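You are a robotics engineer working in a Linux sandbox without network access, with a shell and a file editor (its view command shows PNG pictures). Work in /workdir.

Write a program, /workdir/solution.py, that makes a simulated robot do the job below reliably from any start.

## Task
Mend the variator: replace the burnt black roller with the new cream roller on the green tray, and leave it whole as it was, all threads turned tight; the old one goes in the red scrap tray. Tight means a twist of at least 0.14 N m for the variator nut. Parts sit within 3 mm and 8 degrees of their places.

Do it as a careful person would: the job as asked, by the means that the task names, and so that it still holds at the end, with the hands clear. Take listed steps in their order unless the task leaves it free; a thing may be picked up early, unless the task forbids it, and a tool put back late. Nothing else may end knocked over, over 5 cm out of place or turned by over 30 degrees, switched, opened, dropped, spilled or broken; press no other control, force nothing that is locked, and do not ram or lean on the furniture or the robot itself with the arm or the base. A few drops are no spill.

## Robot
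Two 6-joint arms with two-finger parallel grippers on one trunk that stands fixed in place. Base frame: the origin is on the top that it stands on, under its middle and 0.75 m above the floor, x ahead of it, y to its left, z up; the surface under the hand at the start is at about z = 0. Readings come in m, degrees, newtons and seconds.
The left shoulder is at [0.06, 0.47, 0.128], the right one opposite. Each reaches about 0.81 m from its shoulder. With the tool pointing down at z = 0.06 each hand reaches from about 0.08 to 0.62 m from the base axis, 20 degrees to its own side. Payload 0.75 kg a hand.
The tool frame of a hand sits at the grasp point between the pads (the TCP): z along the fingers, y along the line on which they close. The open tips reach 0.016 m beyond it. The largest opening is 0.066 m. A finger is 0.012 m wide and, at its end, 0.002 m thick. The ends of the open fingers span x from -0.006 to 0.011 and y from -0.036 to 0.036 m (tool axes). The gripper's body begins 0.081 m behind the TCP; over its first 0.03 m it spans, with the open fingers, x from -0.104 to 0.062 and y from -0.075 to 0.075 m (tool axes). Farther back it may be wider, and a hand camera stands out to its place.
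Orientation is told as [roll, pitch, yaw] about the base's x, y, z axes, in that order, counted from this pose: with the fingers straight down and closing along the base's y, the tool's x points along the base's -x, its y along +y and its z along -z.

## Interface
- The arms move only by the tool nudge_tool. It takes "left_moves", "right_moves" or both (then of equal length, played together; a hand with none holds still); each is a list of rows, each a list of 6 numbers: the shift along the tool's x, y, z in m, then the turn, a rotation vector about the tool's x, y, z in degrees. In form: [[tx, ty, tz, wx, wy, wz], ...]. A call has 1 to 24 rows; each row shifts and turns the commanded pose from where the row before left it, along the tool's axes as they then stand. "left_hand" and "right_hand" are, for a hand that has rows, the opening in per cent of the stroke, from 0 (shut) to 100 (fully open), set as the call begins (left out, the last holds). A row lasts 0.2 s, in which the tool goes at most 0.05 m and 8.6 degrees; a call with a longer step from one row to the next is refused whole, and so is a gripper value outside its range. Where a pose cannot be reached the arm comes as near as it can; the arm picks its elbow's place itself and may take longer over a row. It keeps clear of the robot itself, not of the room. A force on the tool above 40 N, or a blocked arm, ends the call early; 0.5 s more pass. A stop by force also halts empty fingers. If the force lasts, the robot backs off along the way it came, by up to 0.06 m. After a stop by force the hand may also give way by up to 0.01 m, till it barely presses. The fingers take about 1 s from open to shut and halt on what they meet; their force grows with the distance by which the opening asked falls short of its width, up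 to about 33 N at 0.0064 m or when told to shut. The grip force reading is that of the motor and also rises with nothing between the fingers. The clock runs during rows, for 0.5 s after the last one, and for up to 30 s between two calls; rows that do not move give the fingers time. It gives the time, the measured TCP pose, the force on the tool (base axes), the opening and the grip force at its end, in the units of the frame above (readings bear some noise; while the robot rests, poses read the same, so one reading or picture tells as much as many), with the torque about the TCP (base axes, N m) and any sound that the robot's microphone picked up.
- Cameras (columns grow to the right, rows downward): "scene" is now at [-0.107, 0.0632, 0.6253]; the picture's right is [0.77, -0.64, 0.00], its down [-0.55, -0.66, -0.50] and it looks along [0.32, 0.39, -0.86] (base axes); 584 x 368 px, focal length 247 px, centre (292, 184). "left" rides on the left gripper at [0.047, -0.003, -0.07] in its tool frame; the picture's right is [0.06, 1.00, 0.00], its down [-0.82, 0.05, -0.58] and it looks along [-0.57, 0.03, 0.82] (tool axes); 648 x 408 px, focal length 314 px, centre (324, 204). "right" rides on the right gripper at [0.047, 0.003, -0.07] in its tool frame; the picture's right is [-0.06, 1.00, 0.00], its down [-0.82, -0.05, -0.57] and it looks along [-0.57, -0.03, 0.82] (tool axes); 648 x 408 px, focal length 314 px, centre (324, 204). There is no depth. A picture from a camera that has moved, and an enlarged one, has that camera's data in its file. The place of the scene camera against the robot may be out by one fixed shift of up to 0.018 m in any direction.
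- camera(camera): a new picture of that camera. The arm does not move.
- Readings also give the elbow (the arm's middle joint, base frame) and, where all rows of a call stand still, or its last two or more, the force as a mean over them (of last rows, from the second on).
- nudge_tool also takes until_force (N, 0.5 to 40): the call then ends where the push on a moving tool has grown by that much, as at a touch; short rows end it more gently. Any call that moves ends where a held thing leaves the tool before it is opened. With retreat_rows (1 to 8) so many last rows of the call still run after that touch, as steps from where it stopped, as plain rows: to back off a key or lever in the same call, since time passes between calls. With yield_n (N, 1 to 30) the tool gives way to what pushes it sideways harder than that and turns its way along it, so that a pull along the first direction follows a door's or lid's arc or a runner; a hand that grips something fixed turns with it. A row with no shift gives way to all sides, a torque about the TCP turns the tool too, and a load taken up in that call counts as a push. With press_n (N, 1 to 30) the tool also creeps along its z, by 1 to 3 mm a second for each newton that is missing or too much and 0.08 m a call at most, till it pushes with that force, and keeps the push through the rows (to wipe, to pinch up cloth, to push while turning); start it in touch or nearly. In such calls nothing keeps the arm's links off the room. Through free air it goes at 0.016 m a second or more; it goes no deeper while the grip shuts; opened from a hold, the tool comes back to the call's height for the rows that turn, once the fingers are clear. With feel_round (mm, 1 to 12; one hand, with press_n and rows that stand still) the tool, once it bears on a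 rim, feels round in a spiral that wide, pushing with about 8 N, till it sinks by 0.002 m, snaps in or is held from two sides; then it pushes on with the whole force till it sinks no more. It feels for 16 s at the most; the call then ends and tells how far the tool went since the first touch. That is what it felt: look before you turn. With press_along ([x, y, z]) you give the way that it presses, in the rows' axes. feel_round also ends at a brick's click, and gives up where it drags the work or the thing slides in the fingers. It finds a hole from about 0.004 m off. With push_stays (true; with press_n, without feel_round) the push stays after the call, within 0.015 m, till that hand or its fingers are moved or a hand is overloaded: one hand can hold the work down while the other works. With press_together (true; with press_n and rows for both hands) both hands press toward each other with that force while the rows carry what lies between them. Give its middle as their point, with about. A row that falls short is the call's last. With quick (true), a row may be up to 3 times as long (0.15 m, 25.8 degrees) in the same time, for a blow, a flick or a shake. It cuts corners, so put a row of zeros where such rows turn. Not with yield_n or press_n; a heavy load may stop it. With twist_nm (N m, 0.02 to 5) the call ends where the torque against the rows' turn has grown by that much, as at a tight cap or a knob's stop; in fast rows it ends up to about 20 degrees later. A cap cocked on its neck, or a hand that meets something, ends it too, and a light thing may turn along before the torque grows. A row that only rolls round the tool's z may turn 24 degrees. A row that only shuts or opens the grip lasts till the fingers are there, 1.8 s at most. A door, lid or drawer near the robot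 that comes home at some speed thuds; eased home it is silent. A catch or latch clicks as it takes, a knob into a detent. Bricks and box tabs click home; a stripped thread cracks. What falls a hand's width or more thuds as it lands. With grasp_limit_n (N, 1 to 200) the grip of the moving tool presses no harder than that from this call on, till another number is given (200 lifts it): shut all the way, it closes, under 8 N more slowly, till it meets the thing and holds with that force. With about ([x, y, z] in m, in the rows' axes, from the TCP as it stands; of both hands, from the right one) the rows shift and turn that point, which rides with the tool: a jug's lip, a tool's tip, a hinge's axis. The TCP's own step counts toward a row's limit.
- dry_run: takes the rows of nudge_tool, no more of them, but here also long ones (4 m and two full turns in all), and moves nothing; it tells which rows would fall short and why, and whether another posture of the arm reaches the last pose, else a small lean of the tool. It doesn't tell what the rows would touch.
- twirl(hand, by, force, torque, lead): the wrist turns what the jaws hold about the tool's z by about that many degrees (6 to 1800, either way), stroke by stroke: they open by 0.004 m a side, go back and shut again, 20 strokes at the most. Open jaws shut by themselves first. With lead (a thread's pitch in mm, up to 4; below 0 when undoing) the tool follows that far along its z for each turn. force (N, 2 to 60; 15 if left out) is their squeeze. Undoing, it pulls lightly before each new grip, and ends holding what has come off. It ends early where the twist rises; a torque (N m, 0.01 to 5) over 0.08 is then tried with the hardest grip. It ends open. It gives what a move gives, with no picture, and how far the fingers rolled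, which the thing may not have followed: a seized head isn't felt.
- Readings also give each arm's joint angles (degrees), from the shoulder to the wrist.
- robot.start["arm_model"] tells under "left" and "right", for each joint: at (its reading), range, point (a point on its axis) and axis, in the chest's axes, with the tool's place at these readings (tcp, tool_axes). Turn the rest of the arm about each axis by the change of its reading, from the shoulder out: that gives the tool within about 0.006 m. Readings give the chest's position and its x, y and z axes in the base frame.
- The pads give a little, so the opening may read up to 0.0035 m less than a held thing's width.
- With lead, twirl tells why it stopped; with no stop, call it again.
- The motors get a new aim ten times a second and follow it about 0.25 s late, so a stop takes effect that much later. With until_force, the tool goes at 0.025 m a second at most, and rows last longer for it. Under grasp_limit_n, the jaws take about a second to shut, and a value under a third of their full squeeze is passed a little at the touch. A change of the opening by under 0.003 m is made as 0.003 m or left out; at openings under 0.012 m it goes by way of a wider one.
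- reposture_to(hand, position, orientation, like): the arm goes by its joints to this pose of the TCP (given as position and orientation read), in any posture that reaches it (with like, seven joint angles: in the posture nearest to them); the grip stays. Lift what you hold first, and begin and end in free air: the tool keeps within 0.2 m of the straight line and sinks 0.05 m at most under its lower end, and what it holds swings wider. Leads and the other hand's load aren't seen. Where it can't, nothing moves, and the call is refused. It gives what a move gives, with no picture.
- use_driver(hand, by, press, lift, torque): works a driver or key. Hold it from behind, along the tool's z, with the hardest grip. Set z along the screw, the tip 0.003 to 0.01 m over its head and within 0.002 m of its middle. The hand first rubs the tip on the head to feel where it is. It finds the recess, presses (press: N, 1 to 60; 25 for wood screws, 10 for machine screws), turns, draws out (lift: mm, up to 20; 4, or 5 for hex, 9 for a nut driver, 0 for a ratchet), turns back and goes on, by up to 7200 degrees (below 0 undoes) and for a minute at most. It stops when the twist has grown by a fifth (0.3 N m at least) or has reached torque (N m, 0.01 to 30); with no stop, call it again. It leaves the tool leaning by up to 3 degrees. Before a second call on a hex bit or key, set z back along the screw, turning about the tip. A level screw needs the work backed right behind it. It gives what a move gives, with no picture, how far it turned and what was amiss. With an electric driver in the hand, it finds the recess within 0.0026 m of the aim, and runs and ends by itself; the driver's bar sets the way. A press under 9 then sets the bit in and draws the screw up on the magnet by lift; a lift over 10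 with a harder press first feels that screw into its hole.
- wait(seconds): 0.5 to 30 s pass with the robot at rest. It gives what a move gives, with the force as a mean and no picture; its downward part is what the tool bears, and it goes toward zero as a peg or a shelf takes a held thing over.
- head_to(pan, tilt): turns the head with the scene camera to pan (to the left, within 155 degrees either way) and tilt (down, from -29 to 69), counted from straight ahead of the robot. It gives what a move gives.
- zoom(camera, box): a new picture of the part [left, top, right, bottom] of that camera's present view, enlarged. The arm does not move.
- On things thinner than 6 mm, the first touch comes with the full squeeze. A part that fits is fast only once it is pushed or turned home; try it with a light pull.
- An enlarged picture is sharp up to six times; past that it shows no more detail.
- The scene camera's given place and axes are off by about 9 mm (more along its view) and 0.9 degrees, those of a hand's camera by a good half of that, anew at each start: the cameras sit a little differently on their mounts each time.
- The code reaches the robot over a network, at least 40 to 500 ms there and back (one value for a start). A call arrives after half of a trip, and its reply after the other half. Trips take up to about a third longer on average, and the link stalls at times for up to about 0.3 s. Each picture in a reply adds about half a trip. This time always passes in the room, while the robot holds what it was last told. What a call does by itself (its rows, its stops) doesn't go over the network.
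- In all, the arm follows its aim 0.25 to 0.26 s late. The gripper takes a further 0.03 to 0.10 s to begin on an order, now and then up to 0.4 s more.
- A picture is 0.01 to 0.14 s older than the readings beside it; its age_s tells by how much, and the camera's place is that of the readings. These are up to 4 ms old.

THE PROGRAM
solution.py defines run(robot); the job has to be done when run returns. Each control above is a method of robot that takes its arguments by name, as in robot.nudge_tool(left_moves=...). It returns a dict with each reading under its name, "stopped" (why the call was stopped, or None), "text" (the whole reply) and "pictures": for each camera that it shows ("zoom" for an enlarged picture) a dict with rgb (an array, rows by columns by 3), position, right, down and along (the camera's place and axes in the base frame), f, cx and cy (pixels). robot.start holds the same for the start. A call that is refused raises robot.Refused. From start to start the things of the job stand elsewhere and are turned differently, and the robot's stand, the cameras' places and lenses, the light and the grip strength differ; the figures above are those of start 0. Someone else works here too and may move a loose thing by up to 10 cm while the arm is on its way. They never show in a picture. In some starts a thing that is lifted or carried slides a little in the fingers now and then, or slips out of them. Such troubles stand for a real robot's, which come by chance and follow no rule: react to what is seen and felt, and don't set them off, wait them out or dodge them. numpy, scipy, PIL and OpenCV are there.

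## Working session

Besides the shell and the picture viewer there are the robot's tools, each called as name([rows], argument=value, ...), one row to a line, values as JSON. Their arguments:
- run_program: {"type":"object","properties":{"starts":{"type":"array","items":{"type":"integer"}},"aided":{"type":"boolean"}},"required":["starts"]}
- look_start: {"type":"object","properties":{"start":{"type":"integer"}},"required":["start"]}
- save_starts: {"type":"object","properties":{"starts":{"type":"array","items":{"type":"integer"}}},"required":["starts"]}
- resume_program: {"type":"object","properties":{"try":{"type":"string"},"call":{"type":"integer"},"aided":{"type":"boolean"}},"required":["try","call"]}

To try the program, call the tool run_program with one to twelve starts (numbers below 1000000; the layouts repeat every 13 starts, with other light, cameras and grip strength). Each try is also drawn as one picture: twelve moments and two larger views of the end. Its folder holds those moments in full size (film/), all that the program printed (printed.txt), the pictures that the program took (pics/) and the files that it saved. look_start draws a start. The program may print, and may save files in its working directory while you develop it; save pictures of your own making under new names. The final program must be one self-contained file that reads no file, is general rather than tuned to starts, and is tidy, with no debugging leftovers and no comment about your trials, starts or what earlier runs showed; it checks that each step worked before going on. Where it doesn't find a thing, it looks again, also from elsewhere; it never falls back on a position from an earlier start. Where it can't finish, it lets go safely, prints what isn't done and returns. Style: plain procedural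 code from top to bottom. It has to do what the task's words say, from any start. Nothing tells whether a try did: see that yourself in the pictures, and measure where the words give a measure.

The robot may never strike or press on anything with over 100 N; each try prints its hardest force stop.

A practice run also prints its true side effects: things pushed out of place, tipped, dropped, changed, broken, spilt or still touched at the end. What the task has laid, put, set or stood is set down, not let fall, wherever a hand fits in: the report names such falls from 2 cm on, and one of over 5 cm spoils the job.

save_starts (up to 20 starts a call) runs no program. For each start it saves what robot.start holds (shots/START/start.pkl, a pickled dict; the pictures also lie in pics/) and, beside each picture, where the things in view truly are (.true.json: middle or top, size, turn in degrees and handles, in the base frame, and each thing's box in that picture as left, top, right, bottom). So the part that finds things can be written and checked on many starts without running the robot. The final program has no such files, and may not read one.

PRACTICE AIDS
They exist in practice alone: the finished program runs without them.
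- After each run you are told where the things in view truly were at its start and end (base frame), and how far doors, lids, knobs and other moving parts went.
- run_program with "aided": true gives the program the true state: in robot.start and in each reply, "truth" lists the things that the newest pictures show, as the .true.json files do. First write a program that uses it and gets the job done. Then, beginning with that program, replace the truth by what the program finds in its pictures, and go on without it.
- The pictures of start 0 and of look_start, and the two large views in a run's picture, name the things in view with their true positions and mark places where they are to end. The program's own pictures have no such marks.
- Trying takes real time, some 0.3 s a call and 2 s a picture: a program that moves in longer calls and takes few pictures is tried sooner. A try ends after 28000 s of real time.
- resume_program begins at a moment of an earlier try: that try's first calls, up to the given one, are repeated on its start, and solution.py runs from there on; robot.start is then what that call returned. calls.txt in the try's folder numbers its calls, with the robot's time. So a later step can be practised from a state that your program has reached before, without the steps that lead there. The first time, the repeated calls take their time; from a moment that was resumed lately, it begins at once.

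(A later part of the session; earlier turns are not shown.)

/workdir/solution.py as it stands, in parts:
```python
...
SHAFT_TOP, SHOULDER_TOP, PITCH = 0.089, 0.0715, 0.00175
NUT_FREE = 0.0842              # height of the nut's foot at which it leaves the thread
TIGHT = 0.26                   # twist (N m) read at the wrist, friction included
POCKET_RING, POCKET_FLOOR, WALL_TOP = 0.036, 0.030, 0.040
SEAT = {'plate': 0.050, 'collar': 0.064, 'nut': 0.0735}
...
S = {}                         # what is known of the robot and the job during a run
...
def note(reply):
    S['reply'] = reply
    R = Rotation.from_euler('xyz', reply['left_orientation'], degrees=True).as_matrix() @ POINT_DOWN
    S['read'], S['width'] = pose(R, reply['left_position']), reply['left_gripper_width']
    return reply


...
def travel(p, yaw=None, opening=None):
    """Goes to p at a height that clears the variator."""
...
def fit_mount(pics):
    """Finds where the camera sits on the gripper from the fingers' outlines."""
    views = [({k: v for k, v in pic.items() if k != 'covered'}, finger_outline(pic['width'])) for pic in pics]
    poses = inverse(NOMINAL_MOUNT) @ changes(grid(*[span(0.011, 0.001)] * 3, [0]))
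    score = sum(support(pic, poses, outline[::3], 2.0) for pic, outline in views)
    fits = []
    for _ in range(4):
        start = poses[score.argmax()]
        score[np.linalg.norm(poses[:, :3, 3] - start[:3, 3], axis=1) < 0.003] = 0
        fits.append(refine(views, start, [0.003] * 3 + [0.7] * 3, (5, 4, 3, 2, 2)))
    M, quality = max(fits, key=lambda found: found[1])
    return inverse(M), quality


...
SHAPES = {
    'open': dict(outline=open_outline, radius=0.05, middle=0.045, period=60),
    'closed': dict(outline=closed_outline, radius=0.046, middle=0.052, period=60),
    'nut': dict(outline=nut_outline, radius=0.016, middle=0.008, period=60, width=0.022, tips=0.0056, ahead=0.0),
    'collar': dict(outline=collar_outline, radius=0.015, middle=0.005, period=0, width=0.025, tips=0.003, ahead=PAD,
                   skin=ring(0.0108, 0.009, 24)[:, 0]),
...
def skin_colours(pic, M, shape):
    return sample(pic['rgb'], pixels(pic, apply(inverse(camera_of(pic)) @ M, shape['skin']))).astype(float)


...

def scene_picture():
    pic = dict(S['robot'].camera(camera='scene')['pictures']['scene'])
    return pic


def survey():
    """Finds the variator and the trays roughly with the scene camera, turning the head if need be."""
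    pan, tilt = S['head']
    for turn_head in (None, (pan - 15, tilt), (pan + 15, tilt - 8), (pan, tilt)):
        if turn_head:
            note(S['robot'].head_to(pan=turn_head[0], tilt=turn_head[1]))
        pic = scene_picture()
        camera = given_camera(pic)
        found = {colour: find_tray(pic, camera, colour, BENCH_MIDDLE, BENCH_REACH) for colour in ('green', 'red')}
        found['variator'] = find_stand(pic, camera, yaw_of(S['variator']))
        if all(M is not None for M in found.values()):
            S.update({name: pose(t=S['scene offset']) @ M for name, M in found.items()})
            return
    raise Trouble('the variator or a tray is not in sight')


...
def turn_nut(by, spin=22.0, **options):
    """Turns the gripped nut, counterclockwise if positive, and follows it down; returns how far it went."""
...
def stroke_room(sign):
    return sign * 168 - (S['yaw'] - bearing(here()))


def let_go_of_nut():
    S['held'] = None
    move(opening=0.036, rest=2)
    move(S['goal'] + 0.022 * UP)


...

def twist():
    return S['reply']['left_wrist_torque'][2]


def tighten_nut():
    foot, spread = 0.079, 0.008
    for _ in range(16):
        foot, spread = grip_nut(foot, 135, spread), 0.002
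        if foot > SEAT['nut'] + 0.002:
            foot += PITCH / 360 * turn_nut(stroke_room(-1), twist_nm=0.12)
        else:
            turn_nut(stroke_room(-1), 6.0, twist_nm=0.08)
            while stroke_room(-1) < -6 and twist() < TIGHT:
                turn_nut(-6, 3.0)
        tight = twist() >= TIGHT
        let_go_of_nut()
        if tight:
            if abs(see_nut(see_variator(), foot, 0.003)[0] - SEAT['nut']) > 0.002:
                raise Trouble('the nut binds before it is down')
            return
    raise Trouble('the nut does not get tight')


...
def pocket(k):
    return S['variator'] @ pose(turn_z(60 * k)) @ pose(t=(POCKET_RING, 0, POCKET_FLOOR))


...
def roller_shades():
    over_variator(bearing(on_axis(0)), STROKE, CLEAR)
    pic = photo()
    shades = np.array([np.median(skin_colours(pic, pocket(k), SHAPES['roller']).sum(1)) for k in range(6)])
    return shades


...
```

```bash
cd /workdir && sed -n 940,1277p solution.py; sed -n 1504,1540p solution.py; tail -n 40 runs/066_start151/calls.txt
```

```text
def see_tray(colour):
    """Measures where a tray is, from right above it."""
    for _ in range(3):
        p = S[colour][:3, 3]
        travel(p + CLEAR * UP, roomy_yaw(p), None if S['held'] else 0.045)
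        pic = photo()
        tray = find_tray(pic, camera_of(pic), colour, p, 0.04)
        if tray is None:
            break
        S[colour] = tray
        if np.linalg.norm(tray[:3, 3] - p) < 0.025:
            return tray
    raise Trouble(f'the {colour} tray is not where it was')


def is_vacant(name, spots):
    """Whether places are clear of the things that a lost part could be mistaken for."""
    others = S['mistaken'] + [M[:2, 3] for other, M in S['loose'].items() if other != 'plate']
    if kind(name) == 'roller':
        others += [pocket(k)[:2, 3] for k in range(6) if k != S['pocket']]
    return (np.linalg.norm(spots[:, None, :2] - np.reshape(others, (-1, 2)), axis=2) > 0.013).all(1)


def resting_places(name, centre):
    """Rows of x, y, z and yaw at which a part may lie near a place: on the bench, the variator or its shaft."""
    shape, axis, step = shape_of(name), on_axis(0)[:2], 0.003 if name == 'plate' else 0.002
    count = np.clip(round(math.radians(shape['period']) * shape['radius'] / 0.003), 1, 30)
    yaws = np.arange(count) * shape['period'] / count
    spots = grid(centre[0] + span(0.13, step), centre[1] + span(0.13, step), [0])
    spots[np.linalg.norm(spots[:, :2] - axis, axis=1) < 0.058, 2] = 0.033 if 'plate' in S['off'] else 0.052
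    spots = spots[is_vacant(name, spots) & (np.linalg.norm(spots[:, :2] - axis, axis=1) > 0.009 + shape['radius'])]
    if name in SEAT and 'tilt' not in shape:
        spots = np.r_[spots, grid(*axis[:, None] + span(0.008, step), np.arange(SEAT[name], SHAFT_TOP, 0.002))]
    elif 'perch' in shape:
        perches = grid(*[span(shape['perch'], step)] * 2, np.arange(0.055, 0.105, 0.007) - shape['middle'])
        spots = np.r_[spots, perches[np.linalg.norm(perches[:, :2], axis=1) < shape['perch']] + (*axis, 0)]
    return np.c_[np.repeat(spots, count, 0), np.tile(yaws, len(spots))]


def likeliest_places(name, pic):
    """The few poses at which a part's outline best matches a picture."""
    shape, view, rows = shape_of(name), inverse(camera_of(pic)), resting_places(name, here())
    rows = rows[in_view(pic, pixels(pic, apply(view, rows[:, :3] + shape['middle'] * UP)))]
    outline = shape['outline'](np.array([0.0, 0.001, 0.2]))
    score = support(pic, view @ changes(rows), outline[::len(outline) // 50], 1.7 if name == 'plate' else 1.0, 0.6)
    for _ in range(3):
        best = rows[score.argmax()]
        yield standing(*best)
        score[np.linalg.norm(rows[:, :2] - best[:2], axis=1) < 0.012] = 0


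def judge(name, guess, reach):
    """By how much a match for a lost part is better than it needs to be, and its pose."""
    M, quality, pic = sight(name, guess, reach, rise=0.008, lean=3.0, swing=15)
    likely = has_colour(name, pic, M) and is_vacant(name, M[None, :2, 3])[0]
    return quality * likely - shape_of(name).get('sure', 0.55), M


def rank(margin, M, way):
    """The empty pocket looks much like a roller, so a match there counts for little."""
    in_pocket = way == 'roller' and np.linalg.norm(M[:2, 3] - pocket(S['pocket'])[:2, 3]) < 0.012
    return min(margin, 0) if in_pocket else margin


def search_below(name):
    """Looks under and around the hand for a part, whichever way it lies, then checks the best matches from above."""
    pic, found = photo(), []
    for way in SHAPES:
        if way.startswith(kind(name)):
            S['lies'][name] = way
            found += [(*judge(name, guess, 0.005), way) for guess in likeliest_places(name, pic)]
    for margin, M, way in sorted(found, key=lambda match: -rank(*match))[:3]:
        if margin > -0.05:
            S['lies'][name] = way
            yaw = bearing(M[:3, 3]) if from_shoulder(M[:3, 3]) < NEAR_FOOT else grip_yaw(name, M)
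            travel((*M[:2, 3], CLEAR + 0.01 + extra_height(name)), yaw)
            margin, M = judge(name, M, 0.01)
            if margin > 0:
                return M
    return None


def search(name):
    """Finds a lost part: from above the place where it was last known, then from all over the bench."""
    last = S['lost'][name][:2, 3]
    last = SHOULDER + (last - SHOULDER) * max(1.0, NEAR_FOOT / from_shoulder(last))
    places = grid([0.05, 0.15, 0.25, 0.35], [0.13, 0.25, 0.37, 0.49])
    places = places[np.linalg.norm(places - SHOULDER, axis=1) > 0.17]
    places = [last, last, *places[np.argsort(np.linalg.norm(places - last, axis=1))]]
    for k, place in enumerate(places):
        travel((*place, 0.18), bearing(place) + (-90, 90)[k % 2], STROKE)
        M = search_below(name)
        if M is not None:
            S['turned'][name] = S['turned'].get(name, 0) + yaw_of(M) - yaw_of(S['lost'].pop(name))
            S['loose'][name] = M
            return
    raise Trouble(f'the {name} is nowhere to be seen')


# ---------------------------------------------------------------- handling parts

def grip_place(name, foot, yaw, pitch=0):
    """Where the TCP has to be to grip a part."""
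    tips = foot + shape_of(name)['tips'] * UP
    if on_variator(foot):
        tips[2] = max(tips[2], WALL_TOP + 0.0025)
    return tips - attitude(yaw, pitch) @ (shape_of(name)['ahead'], 0, TIP)


def grip(name, p):
    """Comes down to p and shuts the fingers on a part. A loose one that is missed has to be searched for."""
    down = descend(p) or here()[2] < p[2] + 0.0025
    if down and abs(shut() - shape_of(name)['width']) < 0.003:
        return
    if name in S['loose']:
        S['mistaken'] += [p[:2]] if S['width'] < EMPTY else []
        lose(name, S['loose'][name])
    raise Trouble(f'the fingers did not close on the {name}' if down else f'something is above the {name}')


def hold(name, M):
    S['held'], S['in hand'] = name, inverse(pose(attitude(hand_yaw(), S['pitch']), here())) @ M
    S['off'].add(name)
    S['loose'].pop(name, None)
    S['mistaken'] = []


def take(name, M, yaw, look_again, pitch=0, spare=0.012):
    """Goes to a part at M, measures it once more from close by, and grips it."""
    above = grip_place(name, M[:3, 3], yaw, pitch) + 0.018 * UP
    move(above, yaw, pitch, step=0.015, opening=shape_of(name)['width'] + spare)
    M = look_again(M)
    grip(name, grip_place(name, M[:3, 3], yaw, pitch))
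    hold(name, M)


def held_pose():
    return hand() @ S['in hand']


def look_in_hand():
    """Measures how the held part sits between the fingers."""
    name = S['held']
    for reach, swing, lean in ((0.003, 4.5, 3.0), (0.008, 12, 8.0)):
        pic = picture_of(name, held_pose(), reach + 0.002)
        M, quality = fit(pic, name, upright(name, held_pose()), reach, reach + 0.001, swing, lean)
        if is_match(name, quality):
            S['in hand'] = S['mount'] @ M
            return
    raise Trouble(f'the {name} is not made out between the fingers')


def holding_at(foot):
    """Where the TCP has to be for the held part's foot to be at a place."""
    return foot - attitude(S['yaw'], S['pitch']) @ S['in hand'][:3, 3]


def lift(height):
    """Draws the held part straight up until its foot is at that height."""
    name, start = S['held'], here()[2]
    while not go_up(height - held_pose()[2, 3]):
        if here()[2] < start + GIVE:
            lose(name, held_pose())
            release()
            raise Trouble(f'the {name} is stuck')
        start = here()[2]
    if S['pitch']:
        move(pitch=0)
    else:
        look_in_hand()


def insert(aim, height, mouth, seat, yaw):
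    """Fits the held part into a place until its foot is down at the seat's height.

    It is measured with its foot at height; aim() then gives the place, which it first meets at the mouth's height."""
    name, place = S['held'], aim(False)
    for _ in range(4):
        move(holding_at(place + height * UP), yaw, step=0.01)
        look_in_hand()
        if lean_of(S['in hand']) > 5:
            raise Trouble(f'the {name} is tilted in the fingers')
        place = aim(True)
        if descend(holding_at(place + (mouth + 0.002) * UP)) and not touch_down(0.006, 0.001):
            if descend(here() - (held_pose()[2, 3] - seat - 0.002) * UP, steer=False):
                touch_down(0.008)
        for _ in range(2):
            if seat + 0.002 < held_pose()[2, 3] < mouth + 0.004:
                feel_in()
        if abs(held_pose()[2, 3] - seat) < 0.0025:
            return
        if not go_up(height + 0.008 - held_pose()[2, 3]):
            break
    raise Trouble(f'the {name} does not go down to its seat')


def set_down(spot):
    """Stands the held part on a level place and backs off."""
    name = S['held']
    carry(spot, roomy_yaw(spot))
    move(holding_at(spot + 0.025 * UP))
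    if descend(holding_at(spot + 0.003 * UP)) and not touch_down(0.02):
        raise Trouble(f'nothing was felt under the {name}')
    if held_pose()[2, 3] > spot[2] + 0.012:
        S['taken'].append(spot[:2])
        raise Trouble(f'something is in the way of the {name}')
    M = S['loose'][name] = standing(*held_pose()[:2, 3], spot[2], yaw_of(held_pose()))
    release()
    move(S['goal'] + 0.04 * UP, step=0.015)
    S['loose'][name] = see(name, M, 0.01, rise=0.004)


def free_spot(name, near):
    """A bare place on the bench."""
    size = 0.056 if name == 'plate' else 0.02
    spots = grid(np.arange(0.02 + size, BACK - 0.11, 0.01), np.arange(0.12 + size, 0.53 - size, 0.01))
    things = [(SHOULDER, 0.195 - size), (S['variator'][:2, 3], 0.08 if name == 'plate' else 0.105)]
    things += [(S[tray][:2, 3], 0.075) for tray in ('green', 'red')] + [(p, 0.06) for p in S['taken']]
    things += [(M[:2, 3], 0.08 if other == 'plate' else 0.045) for other, M in S['loose'].items()]
    room = np.min([np.linalg.norm(spots - centre, axis=1) - radius - size for centre, radius in things], 0)
    cost = np.linalg.norm(spots - near, axis=1) + 20 * np.maximum(-room, 0)
    return np.array([*spots[cost.argmin()], 0.0])


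def park():
    """Puts the held part down beside the variator."""
    if 'tilt' in shape_of(S['held']):
        lay_down(shape_of(S['held'])['tilt'])
    else:
        set_down(free_spot(S['held'], on_axis(0)[:2]))


def roomiest_yaw(p, side=1):
    """The yaw at p that turns the gripper's bulky side (1) or its camera (-1) away from all tall things."""
    yaws, box = bearing(p) + span(135, 45), side * grid([0.06, 0.14], [-0.075, 0.075], [0])
    corners = np.array([p + box @ turn_z(yaw).T for yaw in yaws])[..., :2]
    things = [(SHOULDER, 0.1), (on_axis(0)[:2], 0.06), (np.zeros(2), 0.03)]
    room = [np.linalg.norm(corners - centre, axis=2) - radius for centre, radius in things] + [BACK - corners[..., 0]]
    return yaws[np.min(room, (0, 2)).argmax()]


def yaw_on_variator(p):
    """The yaw at which the fingers keep farthest from the shaft and from the rollers in the pockets."""
    yaws = bearing(p) + span(90, 10)
    fingers = np.array([p + grid([-0.004, 0.004], [-0.016, 0.016], [0]) @ turn_z(yaw).T for yaw in yaws])[..., :2]
    things = [(on_axis(0)[:2], 0.022)]
    if 'plate' in S['off']:
        things += [(pocket(k)[:2, 3], 0.01) for k in range(6) if k != S['pocket']]
    room = [np.linalg.norm(fingers - centre, axis=2) - radius for centre, radius in things]
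    return yaws[np.min(room, (0, 2)).argmax()]


def grip_yaw(name, M):
    """The hand's yaw for gripping a loose part."""
    shape, p = shape_of(name), M[:3, 3]
    yaw = roomiest_yaw(p) if 'tilt' in shape else roomy_yaw(p)
    if on_variator(p) and not on_variator(p, -0.045):
        yaw = yaw_on_variator(p)
    if shape['period'] > 60:
        return np.clip(wrist_yaw(p, yaw_of(M), shape['period'], yaw), bearing(p) - 165, bearing(p) + 165)
    return wrist_yaw(p, yaw_of(M) + 90, 60, yaw) if shape is SHAPES['nut'] else yaw


def pick_up(name, pitch=0):
    M, shape = S['loose'][name], shape_of(name)
    over = on_variator(M[:3, 3])
    travel((*M[:2, 3], (0.125 if over else 0.075) + extra_height(name)), grip_yaw(name, M), shape['width'] + 0.012)
    M = see(name, M, 0.01, rise=0.006)
    pitch, spare = (0, 0.006) if over and name != 'plate' else (pitch, 0.012)
    if pitch:
        move(grip_place(name, M[:3, 3], S['yaw'], pitch) + 0.05 * UP, pitch=pitch)
        M = see(name, M, 0.015, rise=0.01, swing=10)
    take(name, M, grip_yaw(name, M), lambda M: see(name, M, 0.004, rise=0.003, swing=5), pitch, spare)
    lift(SHAFT_TOP + 0.008 if on_variator(M[:3, 3], -0.04) else M[2, 3] + 0.025)


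def lay_down(tilt):
    """Puts the held part down with the hand leaning by tilt, and finds how it has come to lie."""
    name = S['held']
    spot = free_spot(name, FRONT)
    carry(spot, roomiest_yaw(spot, -1) if name == 'plate' else 0)
    S['taken'].append(spot[:2])
    move(pitch=-tilt)
    if descend(spot + 0.04 * UP) and not touch_down(0.035):
        raise Trouble(f'nothing was felt under the {name}')
    S['taken'].pop()
    lose(name, held_pose())
    release()
    go_up(0.04)
    move(pitch=0)
    search(name)


def way_clear(p):
    """The direction to p from the arm's foot, the variator or a tray, if it is right beside one of them."""
    if from_shoulder(p) < NEAR_FOOT:
        return bearing(p)
    for thing, half, reach in (('variator', 0.0, 0.1), ('green', 0.04, 0.03), ('red', 0.04, 0.03)):
        if half and np.linalg.norm(p - S[thing][:3, 3]) < 0.11:
            see_tray(thing)
        x, y, _ = p - apply(S[thing], np.clip(apply(inverse(S[thing]), p), -half, half))
        if 0.001 < math.hypot(x, y) < reach:
            return math.degrees(math.atan2(y, x))
    return None


def move_clear(name):
    """Takes a small part that is hemmed in to a bare place, whichever way it lies, with the fingers along the edge."""
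    M = S['loose'][name]
    away = way_clear(M[:3, 3])
    if away is None:
        return
    yaw = wrist_yaw(M[:3, 3], away, 180, bearing(M[:3, 3]))
    pitch = np.interp(from_shoulder(M[:3, 3]), [0.112, 0.136], [18, 0])
    offset = turn_z(away) @ (0.002, 0, 0.004) - attitude(yaw, pitch) @ (PAD, 0, TIP)
    travel((*M[:2, 3], CLEAR), yaw, 0.036)
    move(M[:3, 3] + offset + 0.05 * UP, pitch=pitch, step=0.01, until_force=12)
    M = see(name, M, 0.015, rise=0.008)
    descend(M[:3, 3] + offset)
    if here()[2] > M[2, 3] + offset[2] + 0.006 or shut() < EMPTY:
        lose(name, M)
        raise Trouble(f'the fingers do not get at the {name}')
    hold(name, M)
    go_up(CLEAR - here()[2])
    move(free_spot(name, FRONT) + CLEAR * UP, 0, 0)
    lay_down(0)


def fetch(name):
    """Picks up a loose part. One that has fallen over is set right first."""
    for _ in range(6):
        if 'tilt' not in shape_of(name):
            return pick_up(name)
        pick_up(name, shape_of(name).get('pitch', 0))
        park()
    raise Trouble(f'the {name} does not stay the right way up')


        pick_up('old roller')
    p = S['red'][:3, 3]
    carry(p, roomy_yaw(p))
    pic = photo()
    _, colours, seen = from_above(pic, camera_of(pic), p, 0.034, 0.002)
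    if is_tray(colours, 'red')[seen].mean() < 0.78:
        p = see_tray('red')[:3, 3]
    set_down(p)


def fit_new_roller():
    if 'new roller' not in S['loose']:
        tray = see_tray('green')
        S['loose']['new roller'] = see('new roller', tray, 0.02, rise=0.004, swing=90)
    fetch('new roller')
    carry(pocket(S['pocket'])[:3, 3], pocket_yaw())
    see_variator(0.008)
    insert(lambda measure: see_pocket(measure)[:3, 3] * (1, 1, 0), 0.056, WALL_TOP, POCKET_FLOOR, pocket_yaw())
    release(0.008)
    S['loose']['new roller'] = pocket(S['pocket'])
    go_up(0.03)
    M = S['loose']['new roller'] = see('new roller', see_pocket(), 0.004, rise=0.004, swing=6)
    if np.linalg.norm(M[:3, 3] - pocket(S['pocket'])[:3, 3]) > 0.006:
        raise Trouble('the new roller does not lie in its pocket')
    del S['loose']['new roller']


# ---------------------------------------------------------------- the job

def begin(robot):
    S.clear()
    S.update({
        'robot': robot, 'head': robot.start['head pan, tilt'],
        'error': np.eye(3), 'rise': 0.0,               # from the hand's read lean and height to the true ones
        'mount': NOMINAL_MOUNT, 'calibrated': False,   # the hand camera in the tool frame
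        'scene offset': np.zeros(3),                   # from where the scene camera sees things to where they are
        'sinking': False,                              # whether the joints' play is taken up downward
413 651.0 s nudge_tool
414 655.0 s nudge_tool
415 657.7 s nudge_tool
416 658.8 s nudge_tool
417 662.8 s nudge_tool
418 663.2 s zoom
419 664.8 s nudge_tool
420 666.2 s nudge_tool
421 667.3 s nudge_tool
422 668.4 s nudge_tool
423 670.7 s nudge_tool
424 677.9 s nudge_tool
425 683.6 s nudge_tool
426 685.1 s nudge_tool
427 686.8 s nudge_tool
428 688.0 s nudge_tool
429 691.8 s nudge_tool
430 692.3 s zoom
431 693.9 s nudge_tool
432 695.2 s nudge_tool
433 696.3 s nudge_tool
434 697.4 s nudge_tool
435 698.6 s nudge_tool
436 700.9 s nudge_tool
437 702.8 s nudge_tool
438 703.9 s reposture_to
439 705.2 s nudge_tool
440 706.6 s nudge_tool
441 709.5 s nudge_tool
442 710.6 s nudge_tool
443 711.0 s zoom
444 712.5 s reposture_to
445 713.6 s nudge_tool
446 716.7 s nudge_tool
447 719.4 s nudge_tool
448 719.9 s camera
449 720.5 s zoom
450 722.0 s reposture_to
451 724.3 s nudge_tool
452 727.2 s nudge_tool
```

```bash
cd /workdir && python - <<'EOF'
s=open('dev/old/final65.py').read()
def rep(a,b):
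    global s
    assert s.count(a)==1,(a,s.count(a))
    s=s.replace(a,b)
rep("TIGHT = 0.26                   # twist","TIGHT = 0.235                  # twist")
rep('''def twist():
    return S['reply']['left_wrist_torque'][2]
''','''def twist():
    """The twist at the wrist, as a mean since single readings are noisy."""
    return np.mean([note(S['robot'].wait(seconds=0.5))['left_wrist_torque'][2] for _ in range(4)])


def turn_home():
    """Turns the gripped nut on in small steps; whether it gets tight within the wrist's travel."""
    turn_nut(stroke_room(-1), 6.0, twist_nm=0.08)
    while (reached := twist()) < TIGHT:
        if stroke_room(-1) >= -6:
            return False
        turn_nut(-6, 3.0)
    print(f'The nut holds against a twist of {reached:.2f} N m at the wrist.')
    return True
''')
rep('''        if foot > SEAT['nut'] + 0.002:
            foot += PITCH / 360 * turn_nut(stroke_room(-1), twist_nm=0.12)
        else:
            turn_nut(stroke_room(-1), 6.0, twist_nm=0.08)
            while stroke_room(-1) < -6 and twist() < TIGHT:
                turn_nut(-6, 3.0)
        tight = twist() >= TIGHT
        let_go_of_nut()
''','''        if foot > SEAT['nut'] + 0.002:
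            foot += PITCH / 360 * turn_nut(stroke_room(-1), twist_nm=0.12)
            tight = False
        else:
            tight = turn_home()
        let_go_of_nut()
''')
rep('''def scene_picture():
    pic = dict(S['robot'].camera(camera='scene')['pictures']['scene'])
    return pic


''','')
rep("        pic = scene_picture()\n","        pic = dict(S['robot'].camera(camera='scene')['pictures']['scene'])\n")
rep('''    shades = np.array([np.median(skin_colours(pic, pocket(k), SHAPES['roller']).sum(1)) for k in range(6)])
    return shades
''','''    return np.array([np.median(skin_colours(pic, pocket(k), SHAPES['roller']).sum(1)) for k in range(6)])
''')
rep('''    M, quality = max(fits, key=lambda found: found[1])
    return M, quality
''','''    return max(fits, key=lambda found: found[1])
''')
open('solution.py','w').write(s)
open('dev/old/final71.py','w').write(s)
import ast,re,sys
t=ast.parse(s)
print(sys.version)
names=[n.name for n in t.body if isinstance(n,(ast.FunctionDef,ast.ClassDef))]
for n in t.body:
    if isinstance(n,ast.Assign):
        names+=[x.id for tg in n.targets for x in ast.walk(tg) if isinstance(x,ast.Name)]
print('unused:',[n for n in names if len(re.findall(r'\b'+n+r'\b',s))<2])
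print(s.count('\n'),max(map(len,s.split('\n'))))
EOF
diff dev/old/final65.py solution.py; python -c "import solution; print('imports')"; rm -rf __pycache__; grep -n "open(\|pickle\|truth\|#D" solution.py
```

```text
3.13.15 (main, Aug  5 2026, 12:25:43) [GCC 15.3.0]
unused: []
1634 119
27c27
< TIGHT = 0.26                   # twist (N m) read at the wrist, friction included
---
> TIGHT = 0.235                  # twist (N m) read at the wrist, friction included
758,759c758
<     M, quality = max(fits, key=lambda found: found[1])
<     return M, quality
---
>     return max(fits, key=lambda found: found[1])
886,890d884
< def scene_picture():
<     pic = dict(S['robot'].camera(camera='scene')['pictures']['scene'])
<     return pic
< 
< 
897c891
<         pic = scene_picture()
---
>         pic = dict(S['robot'].camera(camera='scene')['pictures']['scene'])
1375c1369,1381
<     return S['reply']['left_wrist_torque'][2]
---
>     """The twist at the wrist, as a mean since single readings are noisy."""
>     return np.mean([note(S['robot'].wait(seconds=0.5))['left_wrist_torque'][2] for _ in range(4)])
> 
> 
> def turn_home():
>     """Turns the gripped nut on in small steps; whether it gets tight within the wrist's travel."""
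>     turn_nut(stroke_room(-1), 6.0, twist_nm=0.08)
>     while (reached := twist()) < TIGHT:
>         if stroke_room(-1) >= -6:
>             return False
>         turn_nut(-6, 3.0)
>     print(f'The nut holds against a twist of {reached:.2f} N m at the wrist.')
>     return True
1383a1390
>             tight = False
1385,1388c1392
<             turn_nut(stroke_room(-1), 6.0, twist_nm=0.08)
<             while stroke_room(-1) < -6 and twist() < TIGHT:
<                 turn_nut(-6, 3.0)
<         tight = twist() >= TIGHT
---
>             tight = turn_home()
1476,1477c1480
<     shades = np.array([np.median(skin_colours(pic, pocket(k), SHAPES['roller']).sum(1)) for k in range(6)])
<     return shades
---
>     return np.array([np.median(skin_colours(pic, pocket(k), SHAPES['roller']).sum(1)) for k in range(6)])
imports
```

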